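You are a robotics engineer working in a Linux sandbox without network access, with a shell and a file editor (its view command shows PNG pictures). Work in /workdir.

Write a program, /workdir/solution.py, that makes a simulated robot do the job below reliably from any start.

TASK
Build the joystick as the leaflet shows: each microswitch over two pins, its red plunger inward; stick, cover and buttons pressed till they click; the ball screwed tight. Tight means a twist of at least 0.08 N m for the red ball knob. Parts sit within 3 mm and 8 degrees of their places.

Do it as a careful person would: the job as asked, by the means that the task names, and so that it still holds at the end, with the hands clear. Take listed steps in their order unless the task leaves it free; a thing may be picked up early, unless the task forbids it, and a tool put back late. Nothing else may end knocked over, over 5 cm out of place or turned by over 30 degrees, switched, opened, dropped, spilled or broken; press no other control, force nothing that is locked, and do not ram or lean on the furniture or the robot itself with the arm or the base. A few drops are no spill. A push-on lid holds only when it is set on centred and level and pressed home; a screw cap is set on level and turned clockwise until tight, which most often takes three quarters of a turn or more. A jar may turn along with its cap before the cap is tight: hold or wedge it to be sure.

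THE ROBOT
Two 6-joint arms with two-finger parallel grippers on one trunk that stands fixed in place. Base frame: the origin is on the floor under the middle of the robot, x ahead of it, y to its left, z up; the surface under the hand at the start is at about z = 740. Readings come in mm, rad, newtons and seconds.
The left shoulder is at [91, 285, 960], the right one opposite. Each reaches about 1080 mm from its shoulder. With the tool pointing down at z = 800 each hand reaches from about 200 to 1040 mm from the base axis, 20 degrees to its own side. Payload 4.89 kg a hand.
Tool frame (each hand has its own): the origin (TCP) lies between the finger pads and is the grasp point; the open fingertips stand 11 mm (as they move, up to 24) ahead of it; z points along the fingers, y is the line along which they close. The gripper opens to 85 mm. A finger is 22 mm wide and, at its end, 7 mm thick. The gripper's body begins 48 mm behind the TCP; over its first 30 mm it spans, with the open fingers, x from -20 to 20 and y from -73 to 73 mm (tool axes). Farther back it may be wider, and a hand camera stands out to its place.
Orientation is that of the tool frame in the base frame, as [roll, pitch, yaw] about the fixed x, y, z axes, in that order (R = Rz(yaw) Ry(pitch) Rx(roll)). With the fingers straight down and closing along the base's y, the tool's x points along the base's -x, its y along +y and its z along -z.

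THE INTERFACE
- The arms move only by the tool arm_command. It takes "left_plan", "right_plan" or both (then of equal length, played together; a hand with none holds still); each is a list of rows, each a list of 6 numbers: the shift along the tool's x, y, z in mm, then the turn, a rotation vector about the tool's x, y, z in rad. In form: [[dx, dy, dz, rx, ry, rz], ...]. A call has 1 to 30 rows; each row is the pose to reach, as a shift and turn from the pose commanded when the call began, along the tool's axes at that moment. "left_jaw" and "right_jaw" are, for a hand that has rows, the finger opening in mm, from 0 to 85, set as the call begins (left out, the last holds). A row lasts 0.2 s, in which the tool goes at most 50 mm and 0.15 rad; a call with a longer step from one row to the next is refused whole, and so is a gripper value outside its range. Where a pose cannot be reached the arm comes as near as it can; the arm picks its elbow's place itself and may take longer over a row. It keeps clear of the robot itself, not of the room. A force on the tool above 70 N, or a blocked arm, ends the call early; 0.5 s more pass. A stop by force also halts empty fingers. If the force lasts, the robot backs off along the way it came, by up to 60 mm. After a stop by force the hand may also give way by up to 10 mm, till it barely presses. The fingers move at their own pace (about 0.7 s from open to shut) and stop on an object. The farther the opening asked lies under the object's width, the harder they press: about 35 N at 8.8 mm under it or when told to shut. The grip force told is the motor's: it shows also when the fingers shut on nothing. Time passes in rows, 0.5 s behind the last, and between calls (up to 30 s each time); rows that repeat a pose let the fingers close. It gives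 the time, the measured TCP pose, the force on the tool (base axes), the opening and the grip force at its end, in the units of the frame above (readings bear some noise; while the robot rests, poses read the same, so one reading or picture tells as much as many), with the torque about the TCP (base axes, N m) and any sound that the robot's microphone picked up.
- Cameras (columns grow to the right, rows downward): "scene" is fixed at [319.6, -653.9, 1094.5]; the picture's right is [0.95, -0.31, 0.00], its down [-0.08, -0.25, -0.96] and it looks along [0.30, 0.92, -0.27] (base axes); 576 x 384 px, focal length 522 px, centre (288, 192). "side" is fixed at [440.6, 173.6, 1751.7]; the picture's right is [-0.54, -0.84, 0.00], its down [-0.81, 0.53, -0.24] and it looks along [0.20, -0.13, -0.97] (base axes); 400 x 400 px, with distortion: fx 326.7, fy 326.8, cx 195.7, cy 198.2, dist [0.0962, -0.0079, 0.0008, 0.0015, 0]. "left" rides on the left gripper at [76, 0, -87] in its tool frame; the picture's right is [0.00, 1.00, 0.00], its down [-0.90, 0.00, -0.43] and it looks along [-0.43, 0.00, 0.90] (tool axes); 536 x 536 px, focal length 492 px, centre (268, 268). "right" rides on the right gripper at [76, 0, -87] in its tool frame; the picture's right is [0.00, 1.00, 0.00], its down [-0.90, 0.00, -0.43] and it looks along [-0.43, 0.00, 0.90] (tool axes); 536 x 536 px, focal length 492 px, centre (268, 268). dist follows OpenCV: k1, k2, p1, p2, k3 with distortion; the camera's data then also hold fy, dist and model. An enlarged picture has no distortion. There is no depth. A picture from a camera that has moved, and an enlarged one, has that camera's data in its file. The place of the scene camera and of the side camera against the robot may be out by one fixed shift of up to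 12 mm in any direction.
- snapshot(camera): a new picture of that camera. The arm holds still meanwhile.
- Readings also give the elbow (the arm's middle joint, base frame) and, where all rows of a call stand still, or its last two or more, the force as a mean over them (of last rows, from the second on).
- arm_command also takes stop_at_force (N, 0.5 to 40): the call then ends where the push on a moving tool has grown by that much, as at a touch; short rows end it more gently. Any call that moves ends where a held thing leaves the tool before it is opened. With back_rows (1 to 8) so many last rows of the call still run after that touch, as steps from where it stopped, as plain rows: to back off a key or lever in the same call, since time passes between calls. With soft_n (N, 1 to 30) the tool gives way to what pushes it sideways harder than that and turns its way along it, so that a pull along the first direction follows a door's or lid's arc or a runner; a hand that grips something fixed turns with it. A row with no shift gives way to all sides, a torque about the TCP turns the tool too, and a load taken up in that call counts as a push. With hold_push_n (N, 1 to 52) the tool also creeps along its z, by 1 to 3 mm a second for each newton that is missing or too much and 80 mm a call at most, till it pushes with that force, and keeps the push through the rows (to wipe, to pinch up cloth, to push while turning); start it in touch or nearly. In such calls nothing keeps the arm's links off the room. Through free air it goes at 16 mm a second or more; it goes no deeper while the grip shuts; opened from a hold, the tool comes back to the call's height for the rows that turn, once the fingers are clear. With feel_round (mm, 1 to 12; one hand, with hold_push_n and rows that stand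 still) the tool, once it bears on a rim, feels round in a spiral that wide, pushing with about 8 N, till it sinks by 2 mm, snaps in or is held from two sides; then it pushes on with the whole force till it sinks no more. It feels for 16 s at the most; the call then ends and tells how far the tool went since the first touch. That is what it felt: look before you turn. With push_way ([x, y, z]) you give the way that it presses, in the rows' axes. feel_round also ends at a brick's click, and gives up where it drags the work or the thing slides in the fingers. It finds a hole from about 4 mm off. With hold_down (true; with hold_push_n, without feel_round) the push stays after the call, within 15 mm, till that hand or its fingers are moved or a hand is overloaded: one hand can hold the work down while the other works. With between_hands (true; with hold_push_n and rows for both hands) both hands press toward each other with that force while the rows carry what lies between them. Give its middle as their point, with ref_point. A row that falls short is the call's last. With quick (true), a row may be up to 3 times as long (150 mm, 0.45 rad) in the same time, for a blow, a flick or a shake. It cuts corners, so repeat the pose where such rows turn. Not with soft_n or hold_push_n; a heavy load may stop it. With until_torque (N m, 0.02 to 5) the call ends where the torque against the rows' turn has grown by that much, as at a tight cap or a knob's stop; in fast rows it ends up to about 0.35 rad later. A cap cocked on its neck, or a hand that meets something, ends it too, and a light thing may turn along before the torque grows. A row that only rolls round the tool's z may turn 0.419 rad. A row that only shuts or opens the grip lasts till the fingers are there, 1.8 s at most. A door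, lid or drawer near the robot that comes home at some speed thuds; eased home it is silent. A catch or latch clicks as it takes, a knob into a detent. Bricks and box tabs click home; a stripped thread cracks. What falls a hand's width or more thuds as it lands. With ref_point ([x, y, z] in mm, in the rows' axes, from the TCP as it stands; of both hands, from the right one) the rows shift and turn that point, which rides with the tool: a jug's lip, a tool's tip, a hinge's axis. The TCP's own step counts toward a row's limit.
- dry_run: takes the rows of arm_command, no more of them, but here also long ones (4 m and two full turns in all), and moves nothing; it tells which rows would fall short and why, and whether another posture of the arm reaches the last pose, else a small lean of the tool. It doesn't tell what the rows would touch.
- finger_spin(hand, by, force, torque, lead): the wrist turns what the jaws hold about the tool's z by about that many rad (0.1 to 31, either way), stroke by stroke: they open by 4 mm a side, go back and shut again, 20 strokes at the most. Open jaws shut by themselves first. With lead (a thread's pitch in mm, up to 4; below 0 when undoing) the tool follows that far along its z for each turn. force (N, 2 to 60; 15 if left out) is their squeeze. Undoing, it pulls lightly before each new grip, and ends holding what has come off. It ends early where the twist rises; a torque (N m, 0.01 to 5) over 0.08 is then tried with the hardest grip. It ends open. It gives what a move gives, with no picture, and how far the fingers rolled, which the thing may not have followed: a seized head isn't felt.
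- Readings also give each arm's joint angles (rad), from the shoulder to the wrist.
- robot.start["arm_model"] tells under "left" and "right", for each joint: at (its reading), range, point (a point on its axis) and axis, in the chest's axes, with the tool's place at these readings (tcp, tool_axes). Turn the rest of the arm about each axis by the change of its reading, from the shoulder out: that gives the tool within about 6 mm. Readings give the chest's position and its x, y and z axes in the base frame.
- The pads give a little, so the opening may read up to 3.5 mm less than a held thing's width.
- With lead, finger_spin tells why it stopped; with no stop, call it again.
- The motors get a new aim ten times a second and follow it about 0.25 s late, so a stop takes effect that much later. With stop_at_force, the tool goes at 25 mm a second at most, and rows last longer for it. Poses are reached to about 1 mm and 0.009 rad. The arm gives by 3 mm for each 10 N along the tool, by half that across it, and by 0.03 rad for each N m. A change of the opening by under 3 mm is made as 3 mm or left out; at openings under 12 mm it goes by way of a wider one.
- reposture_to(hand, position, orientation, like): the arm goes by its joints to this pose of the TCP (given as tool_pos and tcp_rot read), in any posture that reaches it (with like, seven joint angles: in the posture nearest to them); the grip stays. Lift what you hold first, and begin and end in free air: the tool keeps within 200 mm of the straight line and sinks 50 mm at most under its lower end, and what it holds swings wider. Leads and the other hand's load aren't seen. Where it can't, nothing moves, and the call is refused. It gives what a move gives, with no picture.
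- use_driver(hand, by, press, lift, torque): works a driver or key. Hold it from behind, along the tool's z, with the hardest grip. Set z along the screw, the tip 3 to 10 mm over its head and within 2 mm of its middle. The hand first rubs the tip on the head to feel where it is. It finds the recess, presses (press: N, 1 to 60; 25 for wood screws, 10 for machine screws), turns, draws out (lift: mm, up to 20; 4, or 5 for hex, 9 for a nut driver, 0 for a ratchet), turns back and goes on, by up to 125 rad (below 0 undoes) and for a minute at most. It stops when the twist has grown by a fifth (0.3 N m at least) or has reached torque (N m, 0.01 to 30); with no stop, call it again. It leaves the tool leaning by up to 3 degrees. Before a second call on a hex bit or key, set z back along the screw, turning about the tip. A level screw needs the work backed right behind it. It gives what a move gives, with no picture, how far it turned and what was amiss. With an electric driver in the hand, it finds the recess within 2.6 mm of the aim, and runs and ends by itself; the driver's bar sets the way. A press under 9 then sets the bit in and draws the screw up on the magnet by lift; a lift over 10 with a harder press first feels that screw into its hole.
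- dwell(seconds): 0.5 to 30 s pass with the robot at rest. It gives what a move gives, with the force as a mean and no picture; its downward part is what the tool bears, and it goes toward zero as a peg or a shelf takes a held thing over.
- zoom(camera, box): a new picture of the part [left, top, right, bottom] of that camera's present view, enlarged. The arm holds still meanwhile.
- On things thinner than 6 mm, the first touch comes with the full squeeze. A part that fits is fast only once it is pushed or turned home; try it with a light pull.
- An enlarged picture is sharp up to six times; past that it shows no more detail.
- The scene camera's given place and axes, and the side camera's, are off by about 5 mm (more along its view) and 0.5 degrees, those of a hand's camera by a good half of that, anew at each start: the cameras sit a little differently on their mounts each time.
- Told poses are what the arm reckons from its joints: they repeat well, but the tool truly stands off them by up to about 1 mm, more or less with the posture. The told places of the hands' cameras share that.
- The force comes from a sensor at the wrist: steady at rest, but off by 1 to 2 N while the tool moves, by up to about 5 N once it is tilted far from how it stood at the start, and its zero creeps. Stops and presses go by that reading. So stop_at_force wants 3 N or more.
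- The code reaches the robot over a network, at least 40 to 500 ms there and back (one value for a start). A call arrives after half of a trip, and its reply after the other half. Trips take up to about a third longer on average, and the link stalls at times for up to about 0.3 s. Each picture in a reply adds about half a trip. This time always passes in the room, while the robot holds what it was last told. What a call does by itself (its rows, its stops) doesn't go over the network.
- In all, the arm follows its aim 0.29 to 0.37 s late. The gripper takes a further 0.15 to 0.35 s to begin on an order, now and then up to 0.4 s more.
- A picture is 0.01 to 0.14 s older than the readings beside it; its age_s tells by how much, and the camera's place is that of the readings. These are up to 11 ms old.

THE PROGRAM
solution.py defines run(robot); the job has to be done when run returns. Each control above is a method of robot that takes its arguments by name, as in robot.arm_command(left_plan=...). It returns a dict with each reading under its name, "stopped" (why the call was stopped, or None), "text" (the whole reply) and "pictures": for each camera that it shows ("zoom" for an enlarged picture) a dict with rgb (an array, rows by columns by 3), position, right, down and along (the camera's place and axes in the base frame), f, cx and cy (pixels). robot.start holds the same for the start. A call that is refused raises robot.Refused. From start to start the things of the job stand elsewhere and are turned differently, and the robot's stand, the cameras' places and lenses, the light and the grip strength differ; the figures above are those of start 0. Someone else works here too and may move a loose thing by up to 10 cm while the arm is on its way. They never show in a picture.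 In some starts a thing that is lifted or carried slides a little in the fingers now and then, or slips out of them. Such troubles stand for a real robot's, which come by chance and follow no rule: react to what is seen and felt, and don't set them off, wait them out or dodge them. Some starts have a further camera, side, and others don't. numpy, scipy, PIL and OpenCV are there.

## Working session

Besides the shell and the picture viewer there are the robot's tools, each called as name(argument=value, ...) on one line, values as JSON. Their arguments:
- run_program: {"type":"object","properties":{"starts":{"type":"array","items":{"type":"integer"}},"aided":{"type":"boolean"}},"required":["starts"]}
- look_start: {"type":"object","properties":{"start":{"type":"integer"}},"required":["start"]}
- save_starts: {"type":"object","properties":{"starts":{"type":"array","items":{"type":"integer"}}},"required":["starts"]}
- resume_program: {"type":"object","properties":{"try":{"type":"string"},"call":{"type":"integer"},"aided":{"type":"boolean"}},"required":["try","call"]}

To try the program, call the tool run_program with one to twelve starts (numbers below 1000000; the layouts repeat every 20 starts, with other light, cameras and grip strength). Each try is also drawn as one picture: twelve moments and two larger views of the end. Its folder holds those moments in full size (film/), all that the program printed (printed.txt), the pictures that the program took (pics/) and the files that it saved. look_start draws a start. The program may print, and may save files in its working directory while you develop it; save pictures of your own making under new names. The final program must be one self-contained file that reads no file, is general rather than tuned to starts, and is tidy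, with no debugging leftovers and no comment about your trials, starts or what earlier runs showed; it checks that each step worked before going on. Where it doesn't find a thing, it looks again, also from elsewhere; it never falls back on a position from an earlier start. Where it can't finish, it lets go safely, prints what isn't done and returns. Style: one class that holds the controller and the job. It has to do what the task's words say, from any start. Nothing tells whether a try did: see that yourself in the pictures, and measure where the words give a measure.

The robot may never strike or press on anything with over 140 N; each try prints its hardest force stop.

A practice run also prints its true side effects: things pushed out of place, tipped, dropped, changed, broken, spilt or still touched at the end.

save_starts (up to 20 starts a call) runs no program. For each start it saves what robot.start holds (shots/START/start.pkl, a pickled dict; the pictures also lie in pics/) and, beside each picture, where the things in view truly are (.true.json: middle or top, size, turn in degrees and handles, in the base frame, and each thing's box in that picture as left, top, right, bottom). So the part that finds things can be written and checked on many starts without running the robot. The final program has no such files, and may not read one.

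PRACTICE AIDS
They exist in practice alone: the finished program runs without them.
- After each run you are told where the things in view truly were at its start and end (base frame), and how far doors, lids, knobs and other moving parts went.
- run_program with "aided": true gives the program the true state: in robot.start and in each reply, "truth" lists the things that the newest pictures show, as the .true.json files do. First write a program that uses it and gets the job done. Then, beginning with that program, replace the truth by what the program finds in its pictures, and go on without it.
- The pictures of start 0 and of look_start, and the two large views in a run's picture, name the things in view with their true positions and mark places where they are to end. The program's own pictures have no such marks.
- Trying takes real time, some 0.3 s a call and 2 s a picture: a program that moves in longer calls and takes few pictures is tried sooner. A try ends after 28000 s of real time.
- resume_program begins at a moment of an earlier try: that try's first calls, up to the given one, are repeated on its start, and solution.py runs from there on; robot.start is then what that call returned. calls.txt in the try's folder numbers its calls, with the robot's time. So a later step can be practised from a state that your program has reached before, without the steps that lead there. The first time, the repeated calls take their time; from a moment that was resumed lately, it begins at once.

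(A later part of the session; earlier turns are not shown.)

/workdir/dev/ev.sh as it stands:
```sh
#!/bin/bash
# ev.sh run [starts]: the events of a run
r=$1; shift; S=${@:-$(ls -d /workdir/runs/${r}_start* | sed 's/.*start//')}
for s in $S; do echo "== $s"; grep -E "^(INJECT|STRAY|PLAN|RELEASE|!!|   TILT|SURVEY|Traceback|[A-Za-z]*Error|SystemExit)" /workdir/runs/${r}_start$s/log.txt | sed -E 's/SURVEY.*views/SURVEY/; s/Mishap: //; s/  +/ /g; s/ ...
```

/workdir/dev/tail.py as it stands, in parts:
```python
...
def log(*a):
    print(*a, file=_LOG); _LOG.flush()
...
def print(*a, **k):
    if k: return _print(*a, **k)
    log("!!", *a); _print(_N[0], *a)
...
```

run_program(starts=[14,18,21,23,24,25,29,30], aided=true)

```text
start 14: the program ran to its end; ended at 1218 s after 483 calls; force stops 0; side effects: none; picture: runs/016_start14/film.png
truly, at the start (base frame, mm): joystick base middle [583.0, -86.0, 761.0], turned -88.0 degrees; microswitch middle [700.0, -378.0, 745.0], turned 117.0 degrees; microswitch middle [441.0, -51.0, 745.0], turned 170.0 degrees; microswitch middle [705.0, -275.0, 745.0], turned 70.0 degrees; microswitch middle [589.0, -324.0, 745.0], turned 139.0 degrees; yellow gate plate middle [508.0, -231.0, 744.0], turned 43.0 degrees; white dust washer middle [425.0, -116.0, 746.0], turned 54.0 degrees; steel stick middle [685.0, -113.0, 778.0], turned -65.0 degrees; joystick cover middle [559.0, 108.0, 764.0], turned -119.0 degrees; red fire button middle [762.0, -85.0, 755.0], turned -91.0 degrees; red fire button middle [739.0, 24.0, 755.0], turned 9.0 degrees; red ball knob middle [766.0, -219.0, 758.0], turned -144.0 degrees; black memory pack middle [575.0, -445.0, 753.0], turned -4.0 degrees; pink stick holder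 middle [613.0, -214.0, 747.0], turned -90.0 degrees; white mailer left inner wall middle [545.0, -541.0, 741.0], turned to 0.0 degrees (shut 90.0, open 0.0); white mailer left outer wall middle [545.0, -600.0, 741.0], turned to -0.0 degrees (shut 90.0, open 0.0)
truly, at the end (base frame, mm): joystick base middle [583.0, -86.0, 761.0], turned -88.0 degrees; microswitch middle [601.0, -95.0, 766.0], turned 92.0 degrees; microswitch middle [590.0, -66.0, 766.0], turned 180.0 degrees; microswitch middle [573.0, -106.0, 766.0], turned 1.0 degrees; microswitch middle [561.0, -77.0, 766.0], turned -88.0 degrees; yellow gate plate middle [581.0, -87.0, 775.0], turned -88.0 degrees; white dust washer middle [582.0, -86.0, 806.0], turned 55.0 degrees; steel stick middle [581.0, -86.0, 791.0], turned -92.0 degrees; joystick cover middle [581.0, -86.0, 776.0], turned -88.0 degrees; red fire button middle [621.0, -133.0, 785.0], turned -89.0 degrees; red fire button middle [618.0, -37.0, 785.0], turned 139.0 degrees; red ball knob middle [581.0, -86.0, 837.0], turned -131.0 degrees; pink stick holder middle [613.0, -216.0, 747.0], turned -89.0 degrees; brass thumb nut middle [550.0, 513.0, 746.0], turned 90.0 degrees; brass thumb nut middle [612.0, 513.0, 746.0], turned 90.0 degrees; holding bar middle [640.0, 577.0, 758.0], turned -90.0 degrees
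truly, parts that move: white mailer left inner wall turns from 90 (shut) to 0 (open) degrees: 0 at the start, 0 to 0 on the way, 0 at the end; white mailer left outer wall turns from 90 (shut) to 0 (open) degrees: -0 at the start, -0 to -0 on the way, -0 at the end; white mailer left back ear turns from 90 (shut) to 0 (open) degrees: 0 at the start, 0 to 0 on the way, 0 at the end; white mailer left lid wing turns from 90 (shut) to 0 (open) degrees: 0 at the start, 0 to 0 on the way, 0 at the end
96 Mishap: the switch slipped out.
190 Mishap: the plate slipped out.
286 Mishap: the button slipped out.
372 Mishap: the button slipped out.
483 built 11 calls 483 t 1217.4 wall 1334 MB 489

start 18: the program ran to its end; ended at 981 s after 447 calls; force stops 0; side effects: none; picture: runs/016_start18/film.png
truly, at the start (base frame, mm): joystick base middle [531.0, 65.0, 761.0], turned -91.0 degrees; microswitch middle [519.0, -171.0, 745.0], turned -29.0 degrees; microswitch middle [497.0, -77.0, 745.0], turned 88.0 degrees; microswitch middle [408.0, -86.0, 745.0], turned -163.0 degrees; microswitch middle [387.0, 108.0, 745.0], turned -115.0 degrees; yellow gate plate middle [671.0, 24.0, 744.0], turned -102.0 degrees; white dust washer middle [583.0, -143.0, 746.0], turned 145.0 degrees; steel stick middle [423.0, -5.0, 778.0], turned -140.0 degrees; joystick cover middle [521.0, 357.0, 764.0], turned 9.0 degrees; red fire button middle [613.0, 201.0, 755.0], turned 150.0 degrees; red fire button middle [406.0, 299.0, 755.0], turned 177.0 degrees; red ball knob middle [549.0, 181.0, 758.0], turned 131.0 degrees; black memory pack middle [525.0, -295.0, 753.0], turned -4.0 degrees; white mailer left inner wall middle [495.0, -391.0, 741.0], turned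 to 0.0 degrees (shut 90.0, open 0.0); pink stick holder middle [563.0, -64.0, 747.0], turned -90.0 degrees; white mailer left wall top middle [495.0, -420.0, 741.0], turned to 0.0 degrees (shut 90.0, open 0.0)
truly, at the end (base frame, mm): joystick base middle [531.0, 65.0, 761.0], turned -91.0 degrees; microswitch middle [549.0, 55.0, 766.0], turned 89.0 degrees; microswitch middle [519.0, 45.0, 766.0], turned -1.0 degrees; microswitch middle [539.0, 84.0, 766.0], turned 177.0 degrees; microswitch middle [509.0, 75.0, 766.0], turned -91.0 degrees; yellow gate plate middle [529.0, 65.0, 775.0], turned -91.0 degrees; white dust washer middle [529.0, 65.0, 806.0], turned 149.0 degrees; steel stick middle [529.0, 65.0, 791.0], turned -95.0 degrees; joystick cover middle [529.0, 65.0, 776.0], turned -91.0 degrees; red fire button middle [566.0, 16.0, 785.0], turned 119.0 degrees; red fire button middle [568.0, 112.0, 785.0], turned 162.0 degrees; red ball knob middle [529.0, 65.0, 837.0], turned 171.0 degrees; pink stick holder middle [563.0, -65.0, 747.0], turned -88.0 degrees; white mailer left front ear middle [413.0, -455.0, 741.0], turned to -0.0 degrees (shut 90.0, open 0.0); white mailer left outer wall middle [495.0, -450.0, 741.0], turned to -0.0 degrees (shut 90.0, open 0.0); white mailer left wall top middle [495.0, -420.0, 741.0], turned to 0.0 degrees (shut 90.0, open 0.0)
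truly, parts that move: white mailer left inner wall turns from 90 (shut) to 0 (open) degrees: 0 at the start, 0 to 0 on the way, 0 at the end; white mailer left wall top turns from 90 (shut) to 0 (open) degrees: 0 at the start, 0 to 0 on the way, 0 at the end; white mailer left front ear turns from 90 (shut) to 0 (open) degrees: -0 at the start, -0 to -0 on the way, -0 at the end; white mailer left outer wall turns from 90 (shut) to 0 (open) degrees: -0 at the start, -0 to -0 on the way, -0 at the end; white mailer front wall turns from 90 (shut) to 0 (open) degrees: 0 at the start, 0 to 0 on the way, 0 at the end; white mailer left lid wing turns from 90 (shut) to 0 (open) degrees: 0 at the start, 0 to 0 on the way, 0 at the end; white mailer left back ear turns from 90 (shut) to 0 (open) degrees: 0 at the start, 0 to 0 on the way, 0 at the end
44 Mishap: the switch is not where it was.
60 Mishap: the switch slipped out.
189 Mishap: the switch slipped out.
372 Mishap: the washer slipped out.
447 built 11 calls 447 t 980.7 wall 1077 MB 446

start 21: the program ran to its end; ended at 1164 s after 362 calls; force stops 0; side effects: none; picture: runs/016_start21/film.png
truly, at the start (base frame, mm): joystick base middle [543.0, -42.0, 761.0], turned -86.0 degrees; microswitch middle [628.0, -345.0, 745.0], turned -137.0 degrees; microswitch middle [512.0, -261.0, 745.0], turned 162.0 degrees; microswitch middle [416.0, -145.0, 745.0], turned -162.0 degrees; microswitch middle [362.0, -197.0, 745.0], turned 31.0 degrees; yellow gate plate middle [678.0, -236.0, 744.0], turned 78.0 degrees; white dust washer middle [656.0, 19.0, 746.0], turned 90.0 degrees; steel stick middle [493.0, -217.0, 778.0], turned 19.0 degrees; joystick cover middle [437.0, 140.0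, 764.0], turned 93.0 degrees; red fire button middle [572.0, 163.0, 755.0], turned -68.0 degrees; red fire button middle [648.0, 131.0, 755.0], turned -163.0 degrees; red ball knob middle [388.0, -77.0, 758.0], turned -26.0 degrees; pink stick holder middle [563.0, -164.0, 747.0], turned -90.0 degrees; black memory pack middle [525.0, -395.0, 753.0], turned -4.0 degrees; joystick leaflet middle [855.0, -40.0, 873.0], turned -96.0 degrees; white mailer left inner wall middle [495.0, -491.0, 741.0], turned to 0.0 degrees (shut 90.0, open 0.0)
truly, at the end (base frame, mm): joystick base middle [543.0, -41.0, 761.0], turned -86.0 degrees; microswitch middle [520.0, -33.0, 766.0], turned -84.0 degrees; microswitch middle [533.0, -61.0, 766.0], turned 4.0 degrees; microswitch middle [549.0, -20.0, 766.0], turned -174.0 degrees; microswitch middle [462.0, -99.0, 757.0], turned -154.0 degrees; yellow gate plate middle [678.0, -236.0, 744.0], turned 78.0 degrees; white dust washer middle [656.0, 19.0, 746.0], turned 90.0 degrees; steel stick middle [493.0, -217.0, 778.0], turned 19.0 degrees; joystick cover middle [437.0, 140.0, 764.0], turned 93.0 degrees; red fire button middle [572.0, 163.0, 755.0], turned -68.0 degrees; red fire button middle [648.0, 131.0, 755.0], turned -163.0 degrees; red ball knob middle [388.0, -77.0, 758.0], turned -26.0 degrees; pink stick holder middle [563.0, -164.0, 747.0], turned -90.0 degrees; brass thumb nut middle [500.0, 563.0, 746.0], turned 90.0 degrees; brass thumb nut middle [562.0, 563.0, 746.0], turned 90.0 degrees; joystick leaflet middle [882.0, -41.0, 873.0], turned -101.0 degrees
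truly, parts that move: white mailer left inner wall turns from 90 (shut) to 0 (open) degrees: 0 at the start, 0 to 0 on the way, 0 at the end; white mailer left wall top turns from 90 (shut) to 0 (open) degrees: 0 at the start, 0 to 0 on the way, 0 at the end; white mailer left back ear turns from 90 (shut) to 0 (open) degrees: 0 at the start, 0 to 0 on the way, 0 at the end; white mailer left outer wall turns from 90 (shut) to 0 (open) degrees: -0 at the start, -0 to -0 on the way, -0 at the end
50 Mishap: the switch slipped out.
149 Mishap: no switch is to be seen.
175 Mishap: the fingers missed the switch.
211 Mishap: the fingers missed the switch.
238 Mishap: the fingers missed the switch.
281 Mishap: no switch is to be seen.
321 Mishap: no switch is to be seen.
361 Mishap: no switch is to be seen.
362 Not built in: switch, stick, plate, cover, button, button, washer, ball
362 built 3 calls 362 t 1163.6 wall 1556 MB 468

start 23: the program ran to its end; ended at 1280 s after 448 calls; force stops 0; side effects: none; picture: runs/016_start23/film.png
truly, at the start (base frame, mm): joystick base middle [570.0, 94.0, 761.0], turned -88.0 degrees; microswitch middle [739.0, -83.0, 745.0], turned 110.0 degrees; microswitch middle [451.0, -158.0, 745.0], turned -91.0 degrees; microswitch middle [470.0, -103.0, 745.0], turned 25.0 degrees; microswitch middle [447.0, 87.0, 745.0], turned 49.0 degrees; yellow gate plate middle [744.0, 133.0, 744.0], turned 85.0 degrees; white dust washer middle [709.0, -152.0, 746.0], turned -140.0 degrees; steel stick middle [655.0, 210.0, 778.0], turned -156.0 degrees; joystick cover middle [491.0, 290.0, 764.0], turned -7.0 degrees; red fire button middle [654.0, 260.0, 755.0], turned 113.0 degrees; red fire button middle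 [662.0, 318.0, 755.0], turned -70.0 degrees; red ball knob middle [599.0, -193.0, 758.0], turned 3.0 degrees; black memory pack middle [575.0, -295.0, 753.0], turned -4.0 degrees; pink stick holder middle [613.0, -64.0, 747.0], turned -90.0 degrees; white mailer left inner wall middle [545.0, -391.0, 741.0], turned to 0.0 degrees (shut 90.0, open 0.0); white mailer left wall top middle [545.0, -420.0, 741.0], turned to 0.0 degrees (shut 90.0, open 0.0)
truly, at the end (base frame, mm): joystick base middle [570.0, 94.0, 761.0], turned -89.0 degrees; microswitch middle [588.0, 85.0, 766.0], turned 91.0 degrees; microswitch middle [577.0, 114.0, 766.0], turned 180.0 degrees; microswitch middle [559.0, 74.0, 766.0], turned 1.0 degrees; microswitch middle [548.0, 103.0, 766.0], turned -89.0 degrees; yellow gate plate middle [568.0, 94.0, 775.0], turned 91.0 degrees; white dust washer middle [568.0, 93.0, 806.0], turned -125.0 degrees; steel stick middle [568.0, 94.0, 791.0], turned -93.0 degrees; joystick cover middle [568.0, 94.0, 776.0], turned -89.0 degrees; red fire button middle [607.0, 47.0, 785.0], turned 84.0 degrees; red fire button middle [605.0, 143.0, 785.0], turned -113.0 degrees; red ball knob middle [568.0, 94.0, 837.0], turned 29.0 degrees; pink stick holder middle [613.0, -64.0, 747.0], turned -90.0 degrees; joystick leaflet middle [906.0, -38.0, 873.0], turned -97.0 degrees; black memory pack middle [575.0, -295.0, 753.0], turned -4.0 degrees
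truly, parts that move: white mailer left inner wall turns from 90 (shut) to 0 (open) degrees: 0 at the start, 0 to 0 on the way, 0 at the end; white mailer left wall top turns from 90 (shut) to 0 (open) degrees: 0 at the start, 0 to 0 on the way, 0 at the end; white mailer left front ear turns from 90 (shut) to 0 (open) degrees: -0 at the start, -0 to -0 on the way, -0 at the end; white mailer front wall turns from 90 (shut) to 0 (open) degrees: 0 at the start, 0 to 0 on the way, 0 at the end; white mailer left outer wall turns from 90 (shut) to 0 (open) degrees: -0 at the start, -0 to -0 on the way, -0 at the end; white mailer left lid wing turns from 90 (shut) to 0 (open) degrees: 0 at the start, 0 to 0 on the way, 0 at the end; white mailer left back ear turns from 90 (shut) to 0 (open) degrees: 0 at the start, 0 to 0 on the way, 0 at the end; white mailer lid turns from 90 (shut) to 0 (open) degrees: -0 at the start, -0 to -0 on the way, -0 at the end
67 Mishap: the switch slipped out.
133 Mishap: the switch is not where it was.
170 Mishap: the stick slipped out.
287 Mishap: the cover slipped out.
448 built 11 calls 448 t 1280.1 wall 1481 MB 508

start 24: the program ran to its end; ended at 1101 s after 476 calls; force stops 0; side effects: js ball on the floor; picture: runs/016_start24/film.png
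truly, at the start (base frame, mm): joystick base middle [504.0, 52.0, 761.0], turned 96.0 degrees; microswitch middle [522.0, -133.0, 745.0], turned -121.0 degrees; microswitch middle [392.0, -105.0, 745.0], turned 83.0 degrees; microswitch middle [383.0, -212.0, 745.0], turned -76.0 degrees; microswitch middle [402.0, 206.0, 745.0], turned 5.0 degrees; yellow gate plate middle [655.0, 127.0, 744.0], turned -73.0 degrees; white dust washer middle [460.0, -181.0, 746.0], turned 120.0 degrees; steel stick middle [401.0, 11.0, 778.0], turned 105.0 degrees; joystick cover middle [539.0, 289.0, 764.0], turned 79.0 degrees; red fire button middle [585.0, -132.0, 755.0], turned -111.0 degrees; red fire button middle [552.0, 172.0, 755.0], turned 61.0 degrees; red ball knob middle [478.0, -62.0, 758.0], turned 161.0 degrees; black memory pack middle [525.0, -295.0, 753.0], turned -4.0 degrees; white mailer left inner wall middle [495.0, -391.0, 741.0], turned to 0.0 degrees (shut 90.0, open 0.0); joystick leaflet middle [838.0, 111.0, 873.0], turned -98.0 degrees; white mailer left wall top middle [495.0, -420.0, 741.0], turned to 0.0 degrees (shut 90.0, open 0.0)
truly, at the end (base frame, mm): joystick base middle [504.0, 52.0, 761.0], turned 96.0 degrees; microswitch middle [513.0, 73.0, 766.0], turned -174.0 degrees; microswitch middle [498.0, 31.0, 766.0], turned 7.0 degrees; microswitch middle [527.0, 44.0, 766.0], turned 98.0 degrees; microswitch middle [485.0, 59.0, 766.0], turned -85.0 degrees; yellow gate plate middle [506.0, 52.0, 775.0], turned -84.0 degrees; white dust washer middle [506.0, 52.0, 806.0], turned 142.0 degrees; steel stick middle [506.0, 52.0, 791.0], turned 96.0 degrees; joystick cover middle [506.0, 52.0, 776.0], turned 96.0 degrees; red fire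 button middle [473.0, 0.0, 785.0], turned -90.0 degrees; red fire button middle [463.0, 96.0, 785.0], turned 67.0 degrees; red ball knob middle [116.0, -226.0, 16.0], turned -48.0 degrees; pink stick holder middle [563.0, -64.0, 747.0], turned -90.0 degrees; black memory pack middle [525.0, -295.0, 753.0], turned -4.0 degrees; brass thumb nut middle [500.0, 663.0, 746.0], turned 90.0 degrees; brass thumb nut middle [562.0, 663.0, 746.0], turned 90.0 degrees
truly, parts that move: white mailer left inner wall turns from 90 (shut) to 0 (open) degrees: 0 at the start, 0 to 0 on the way, 0 at the end; white mailer left wall top turns from 90 (shut) to 0 (open) degrees: 0 at the start, 0 to 0 on the way, 0 at the end; white mailer left front ear turns from 90 (shut) to 0 (open) degrees: -0 at the start, -0 to -0 on the way, -0 at the end; white mailer left outer wall turns from 90 (shut) to 0 (open) degrees: -0 at the start, -0 to -0 on the way, -0 at the end; white mailer front wall turns from 90 (shut) to 0 (open) degrees: 0 at the start, 0 to 0 on the way, 0 at the end; white mailer left lid wing turns from 90 (shut) to 0 (open) degrees: 0 at the start, 0 to 0 on the way, 0 at the end; white mailer left back ear turns from 90 (shut) to 0 (open) degrees: 0 at the start, 0 to 0 on the way, 0 at the end
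25 Mishap: the switch is not where it was.
42 Mishap: the switch slipped out.
118 Mishap: the switch slipped out.
336 Mishap: the ball slipped out.
365 Mishap: no ball is to be seen.
387 Mishap: no ball is to be seen.
409 Mishap: no ball is to be seen.
431 Mishap: no ball is to be seen.
453 Mishap: no ball is to be seen.
475 Mishap: no ball is to be seen.
476 Not built in: ball
476 built 10 calls 476 t 1101.1 wall 1502 MB 588

start 25: the program ran to its end; ended at 1523 s after 434 calls; force stops 0; side effects: none; picture: runs/016_start25/film.png
truly, at the start (base frame, mm): joystick base middle [653.0, 65.0, 761.0], turned -85.0 degrees; microswitch middle [513.0, -240.0, 745.0], turned 136.0 degrees; microswitch middle [792.0, -57.0, 745.0], turned -63.0 degrees; microswitch middle [557.0, -135.0, 745.0], turned -18.0 degrees; microswitch middle [660.0, -132.0, 745.0], turned -54.0 degrees; yellow gate plate middle [780.0, 221.0, 744.0], turned -95.0 degrees; white dust washer middle [604.0, -212.0, 746.0], turned 130.0 degrees; steel stick middle [515.0, -6.0, 778.0], turned -24.0 degrees; joystick cover middle [602.0, 248.0, 764.0], turned 108.0 degrees; red fire button middle [484.0, 79.0, 755.0], turned 32.0 degrees; red fire button middle [768.0, 113.0, 755.0], turned -63.0 degrees; red ball knob middle [780.0, 16.0, 758.0], turned -138.0 degrees; black memory pack middle [625.0, -295.0, 753.0], turned -4.0 degrees; joystick leaflet middle [949.0, 99.0, 873.0], turned -91.0 degrees; white mailer left inner wall middle [595.0, -391.0, 741.0], turned to 0.0 degrees (shut 90.0, open 0.0); white mailer left wall top middle [595.0, -420.0, 741.0], turned to 0.0 degrees (shut 90.0, open 0.0)
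truly, at the end (base frame, mm): joystick base middle [653.0, 65.0, 761.0], turned -85.0 degrees; microswitch middle [659.0, 86.0, 766.0], turned -175.0 degrees; microswitch middle [672.0, 57.0, 766.0], turned 95.0 degrees; microswitch middle [529.0, -162.0, 757.0], turned 157.0 degrees; microswitch middle [643.0, 44.0, 766.0], turned 7.0 degrees; yellow gate plate middle [780.0, 221.0, 744.0], turned -95.0 degrees; white dust washer middle [604.0, -212.0, 746.0], turned 130.0 degrees; steel stick middle [515.0, -6.0, 778.0], turned -24.0 degrees; joystick cover middle [602.0, 248.0, 764.0], turned 108.0 degrees; red fire button middle [484.0, 79.0, 755.0], turned 32.0 degrees; red fire button middle [768.0, 113.0, 755.0], turned -63.0 degrees; red ball knob middle [780.0, 16.0, 758.0], turned -138.0 degrees; black memory pack middle [625.0, -295.0, 753.0], turned -4.0 degrees; pink stick holder middle [663.0, -64.0, 747.0], turned -90.0 degrees; white mailer left inner wall middle [595.0, -391.0, 741.0], turned to 0.0 degrees (shut 90.0, open 0.0); white mailer left wall top middle [595.0, -420.0, 741.0], turned to 0.0 degrees (shut 90.0, open 0.0)
truly, parts that move: white mailer left inner wall turns from 90 (shut) to 0 (open) degrees: 0 at the start, 0 to 0 on the way, 0 at the end; white mailer left wall top turns from 90 (shut) to 0 (open) degrees: 0 at the start, 0 to 0 on the way, 0 at the end; white mailer left front ear turns from 90 (shut) to 0 (open) degrees: -0 at the start, -0 to -0 on the way, -0 at the end; white mailer front wall turns from 90 (shut) to 0 (open) degrees: 0 at the start, 0 to 0 on the way, 0 at the end; white mailer left outer wall turns from 90 (shut) to 0 (open) degrees: -0 at the start, -0 to -0 on the way, -0 at the end; white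 mailer left back ear turns from 90 (shut) to 0 (open) degrees: 0 at the start, 0 to 0 on the way, 0 at the end; white mailer left lid wing turns from 90 (shut) to 0 (open) degrees: 0 at the start, 0 to 0 on the way, 0 at the end
30 Mishap: the switch slipped out.
73 Mishap: the switch is not where it was put.
182 Mishap: no switch is to be seen.
224 Mishap: no switch is to be seen.
266 Mishap: no switch is to be seen.
308 Mishap: no switch is to be seen.
350 Mishap: no switch is to be seen.
392 Mishap: no switch is to be seen.
433 Mishap: no switch is to be seen.
434 Not built in: switch, stick, plate, cover, button, button, washer, ball
434 built 3 calls 434 t 1522.8 wall 1880 MB 491

start 29: the program ran to its end; ended at 1039 s after 412 calls; force stops 0; side effects: none; picture: runs/016_start29/film.png
truly, at the start (base frame, mm): joystick base middle [537.0, 70.0, 761.0], turned -90.0 degrees; microswitch middle [446.0, -137.0, 745.0], turned 111.0 degrees; microswitch middle [431.0, -238.0, 745.0], turned 13.0 degrees; microswitch middle [367.0, 133.0, 745.0], turned 79.0 degrees; microswitch middle [642.0, -18.0, 745.0], turned -74.0 degrees; yellow gate plate middle [648.0, 106.0, 744.0], turned -97.0 degrees; white dust washer middle [616.0, -157.0, 746.0], turned -21.0 degrees; steel stick middle [639.0, 197.0, 778.0], turned -1.0 degrees; joystick cover middle [434.0, 256.0, 764.0], turned -97.0 degrees; red fire button middle [415.0, 85.0, 755.0], turned 9.0 degrees; red fire button middle [694.0, -31.0, 755.0], turned -67.0 degrees; red ball knob middle [460.0, -47.0, 758.0], turned -4.0 degrees; pink stick holder middle [563.0, -64.0, 747.0], turned -90.0 degrees; black memory pack middle [525.0, -295.0, 753.0], turned -4.0 degrees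; white mailer left inner wall middle [495.0, -391.0, 741.0], turned to 0.0 degrees (shut 90.0, open 0.0); white mailer left wall top middle [495.0, -420.0, 741.0], turned to 0.0 degrees (shut 90.0, open 0.0)
truly, at the end (base frame, mm): joystick base middle [536.0, 70.0, 761.0], turned -90.0 degrees; microswitch middle [554.0, 61.0, 766.0], turned 91.0 degrees; microswitch middle [525.0, 50.0, 766.0], turned 1.0 degrees; microswitch middle [544.0, 90.0, 766.0], turned -180.0 degrees; microswitch middle [514.0, 80.0, 766.0], turned -89.0 degrees; yellow gate plate middle [534.0, 70.0, 775.0], turned -89.0 degrees; white dust washer middle [535.0, 70.0, 806.0], turned -7.0 degrees; steel stick middle [534.0, 70.0, 791.0], turned -94.0 degrees; joystick cover middle [534.0, 70.0, 776.0], turned -90.0 degrees; red fire button middle [572.0, 118.0, 785.0], turned 9.0 degrees; red fire button middle [572.0, 22.0, 785.0], turned -82.0 degrees; red ball knob middle [534.0, 71.0, 837.0], turned 178.0 degrees; pink stick holder middle [563.0, -64.0, 747.0], turned -90.0 degrees; joystick leaflet middle [858.0, 91.0, 873.0], turned -91.0 degrees; black memory pack middle [525.0, -295.0, 753.0], turned -4.0 degrees
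truly, parts that move: white mailer left inner wall turns from 90 (shut) to 0 (open) degrees: 0 at the start, 0 to 0 on the way, 0 at the end; white mailer left wall top turns from 90 (shut) to 0 (open) degrees: 0 at the start, 0 to 0 on the way, 0 at the end; white mailer left front ear turns from 90 (shut) to 0 (open) degrees: -0 at the start, -0 to -0 on the way, -0 at the end; white mailer left outer wall turns from 90 (shut) to 0 (open) degrees: -0 at the start, -0 to -0 on the way, -0 at the end; white mailer front wall turns from 90 (shut) to 0 (open) degrees: 0 at the start, 0 to 0 on the way, 0 at the end; white mailer left lid wing turns from 90 (shut) to 0 (open) degrees: 0 at the start, 0 to 0 on the way, 0 at the end; white mailer left back ear turns from 90 (shut) to 0 (open) degrees: 0 at the start, 0 to 0 on the way, 0 at the end
48 Mishap: the switch slipped out.
146 Mishap: the stick slipped out.
329 Mishap: the ball slipped out.
412 built 11 calls 412 t 1039.2 wall 1242 MB 675

start 30: the program ran to its end; ended at 1322 s after 537 calls; force stops 0; side effects: none; picture: runs/016_start30/film.png
truly, at the start (base frame, mm): joystick base middle [617.0, 14.0, 761.0], turned -90.0 degrees; microswitch middle [488.0, -137.0, 745.0], turned -145.0 degrees; microswitch middle [462.0, -210.0, 745.0], turned 118.0 degrees; microswitch middle [467.0, -40.0, 745.0], turned -165.0 degrees; microswitch middle [431.0, 117.0, 745.0], turned -143.0 degrees; yellow gate plate middle [676.0, -235.0, 744.0], turned 84.0 degrees; white dust washer middle [430.0, 56.0, 746.0], turned 180.0 degrees; steel stick middle [587.0, -261.0, 778.0], turned 18.0 degrees; joystick cover middle [548.0, 206.0, 764.0], turned -91.0 degrees; red fire button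 middle [649.0, 282.0, 755.0], turned 45.0 degrees; red fire button middle [676.0, 122.0, 755.0], turned 61.0 degrees; red ball knob middle [536.0, -266.0, 758.0], turned -88.0 degrees; pink stick holder middle [613.0, -114.0, 747.0], turned -90.0 degrees; black memory pack middle [575.0, -345.0, 753.0], turned -4.0 degrees; joystick leaflet middle [888.0, -37.0, 873.0], turned -85.0 degrees; white mailer left inner wall middle [545.0, -441.0, 741.0], turned to 0.0 degrees (shut 90.0, open 0.0)
truly, at the end (base frame, mm): joystick base middle [617.0, 14.0, 761.0], turned -90.0 degrees; microswitch middle [606.0, -6.0, 766.0], turned -2.0 degrees; microswitch middle [625.0, 34.0, 766.0], turned -179.0 degrees; microswitch middle [596.0, 24.0, 766.0], turned -90.0 degrees; microswitch middle [635.0, 4.0, 766.0], turned 89.0 degrees; yellow gate plate middle [616.0, 14.0, 775.0], turned 90.0 degrees; white dust washer middle [616.0, 14.0, 806.0], turned 180.0 degrees; steel stick middle [615.0, 14.0, 791.0], turned -4.0 degrees; joystick cover middle [615.0, 14.0, 776.0], turned -90.0 degrees; red fire button middle [653.0, -34.0, 785.0], turned 143.0 degrees; red fire button middle [654.0, 62.0, 785.0], turned 15.0 degrees; red ball knob middle [615.0, 14.0, 837.0], turned -62.0 degrees; pink stick holder middle [613.0, -114.0, 747.0], turned -90.0 degrees; joystick leaflet middle [888.0, -37.0, 873.0], turned -85.0 degrees; black memory pack middle [575.0, -345.0, 753.0], turned -4.0 degrees
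truly, parts that move: white mailer left inner wall turns from 90 (shut) to 0 (open) degrees: 0 at the start, 0 to 0 on the way, 0 at the end; white mailer left front ear turns from 90 (shut) to 0 (open) degrees: -0 at the start, -0 to -0 on the way, -0 at the end; white mailer left wall top turns from 90 (shut) to 0 (open) degrees: 0 at the start, 0 to 0 on the way, 0 at the end; white mailer left outer wall turns from 90 (shut) to 0 (open) degrees: -0 at the start, -0 to -0 on the way, -0 at the end; white mailer left lid wing turns from 90 (shut) to 0 (open) degrees: 0 at the start, 0 to 0 on the way, 0 at the end; white mailer left back ear turns from 90 (shut) to 0 (open) degrees: 0 at the start, 0 to 0 on the way, 0 at the end
29 Mishap: the switch slipped out.
121 Mishap: the switch slipped out.
240 Mishap: the switch is not where it was.
327 Mishap: the cover slipped out.
385 Mishap: the button slipped out.
537 built 11 calls 537 t 1321.8 wall 1336 MB 454
```

```bash
cd /workdir; N=34 dev/ev.sh 016 21 | cut -c1-100; N=16 dev/ev.sh 016 25| cut -c1-100; python3 - <<'E'
import re
for l in open('/workdir/runs/016_start21/log.txt'):
    m=re.search(r' F \[(.*?)\]',l)
    if m and max(abs(float(v)) for v in m[1].split(','))>2.5 and 'push' not in l and 'TOUCH' not in l: print(l[:170])
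E
```

```text
== 21
SURVEY 2 missing {}
INJECT slip switch 5 6
!! the switch slipped out.
 TILT microswitch [462.0, -99.0, 757.0] 90
SURVEY 10 missing {switch: 1}
STRAY 69 switch [542 -60 760] 68s -> [537.7 -21.3 774.1] lean 96 sup 0.39
STRAY 75 switch [593 -54 745] 42s -> [549.5 -22.8 774 ] lean 82 sup 0.20
STRAY 82 switch [800 76 745] 18s -> [794.1 92.9 774.6] lean 105 sup 0.25
STRAY 89 switch [597 -93 745] 37s -> [635.5 -63.2 822.9] lean 88 sup 0.00
PLAN switch lean 0 (right, 16, 12, tilt 0)
RELEASE switch lean 0 tool 0 [ 564 -291 768]
STRAY 127 switch [ 564 -282 745] 13s -> [ 564 -282 745.3] lean 0 sup 1.00
!! no switch is to be seen.
SURVEY 10 missing {switch: 1}
STRAY 167 switch [800 76 745] 23s -> [790.4 94.4 773.1] lean 115 sup 0.75
PLAN switch lean 115 (left, 35, 12, tilt 31)
!! the fingers missed the switch.
SURVEY 10 missing {switch: 1}
STRAY 194 switch [808 54 745] 26s -> [794.4 82.7 770.6] lean 70 sup 0.35
STRAY 200 switch [761 106 760] 33s -> [788.5 74.7 768.4] lean 119 sup 0.64
PLAN switch lean 119 (left, 35, 12, tilt 45)
!! the fingers missed the switch.
SURVEY 10 missing {switch: 1}
STRAY 230 switch [756 58 760] 40s -> [804.1 66.7 766.6] lean 111 sup 0.75
PLAN switch lean 111 (left, 35, 12, tilt 44)
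!! the fingers missed the switch.
SURVEY 10 missing {switch: 1}
STRAY 257 switch [ 790 -134 745] 38s -> [ 780 -150.5 781.6] lean 47 sup 0.14
STRAY 263 switch [ 798 -100 745] 37s -> [ 782.2 -118.4 769.8] lean 9 sup 0.24
STRAY 270 switch [776 46 760] 17s -> [820.3 67.5 761.8] lean 122 sup 0.42
STRAY 277 switch [595 -32 745] 21s -> [634.6 2.3 815.9] lean 90 sup 0.00
!! no switch is to be seen.
SURVEY 10 missing {switch: 1}
STRAY 299 switch [ 790 -132 745] 20s -> [ 780.5 -149.9 780.3] lean 20 sup 0.09
== 25
SURVEY 2 missing {}
INJECT slip switch 5 6
!! the switch slipped out.
 TILT microswitch [609.0, -33.0, 745.0] 180
SURVEY 10 missing {switch: 1}
STRAY 49 switch [610 -36 745] 81s -> [610 -36.6 745.4] lean 177 sup 0.99
PLAN switch lean 177 (left, 16, 12, tilt 17)
RELEASE switch lean 90 tool 70 [ 536 -140 770]
 TILT microswitch [529.0, -162.0, 757.0] 90
STRAY 69 switch [ 528 -162 755] 30s -> [ 570 -143.9 831.7] lean 50 sup 0.32
!! the switch is not where it was put.
SURVEY 10 missing {switch: 1}
STRAY 91 switch [ 528 -162 755] 29s -> [ 563.6 -138.2 836.4] lean 127 sup 0.25
STRAY 98 switch [880 14 745] 36s -> [869.5 25.6 776.9] lean 130 sup 0.17
STRAY 105 switch [878 -14 745] 44s -> [866.8 -24.9 780.4] lean 52 sup 0.15
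STRAY 111 switch [414 -44 745] 24s -> [384.1 -26.6 766.6] lean 172 sup 0.17
32 t65 r arm 8 {'stop_at_force': 6.0} pos [539.8, -21.4, 787.2] y5 tilt0 err [-0.1, 0.2, 1.0] F [-0.8, -0.4, 3.1] Tz 0.0 gap 18.5  

110 t292 r arm 8 {'stop_at_force': 6.0} pos [521.6, -41.8, 787.8] y95 tilt0 err [0.2, -0.3, 1.3] F [-1.4, -0.5, 3.4] Tz 0.0 gap 18.5  

208 t566 l arm 12 {'stop_at_force': 6.0} pos [774.6, 72.7, 778.1] y-4 tilt45 err [-0.7, -1.3, 0.6] F [-1.9, -0.8, 3.2] Tz -0.07 gap 47.2  
```

```bash
cd /workdir/dev; OMP_NUM_THREADS=1 python3 st.py 016 25 69; cp /tmp/m.png /tmp/m1.png; OMP_NUM_THREADS=1 NOEV=1 python3 st.py 016 21 167 230; cp /tmp/m.png /tmp/m2.png; python3 - <<'E'
import cv2,numpy as np
a,b=cv2.imread('/tmp/m1.png'),cv2.imread('/tmp/m2.png'); cv2.imwrite('/tmp/m.png',cv2.resize(np.hstack([a,b]),None,fx=.75,fy=.75,interpolation=cv2.INTER_AREA))
E
```

```text
69 switch [ 528. -162.  755.] [ 570.  -143.9  831.7] 50 0.32
167 switch [800.  76. 745.] [790.4  94.4 773.1] 115 0.75
230 switch [756.  58. 760.] [804.1  66.7 766.6] 111 0.75
```

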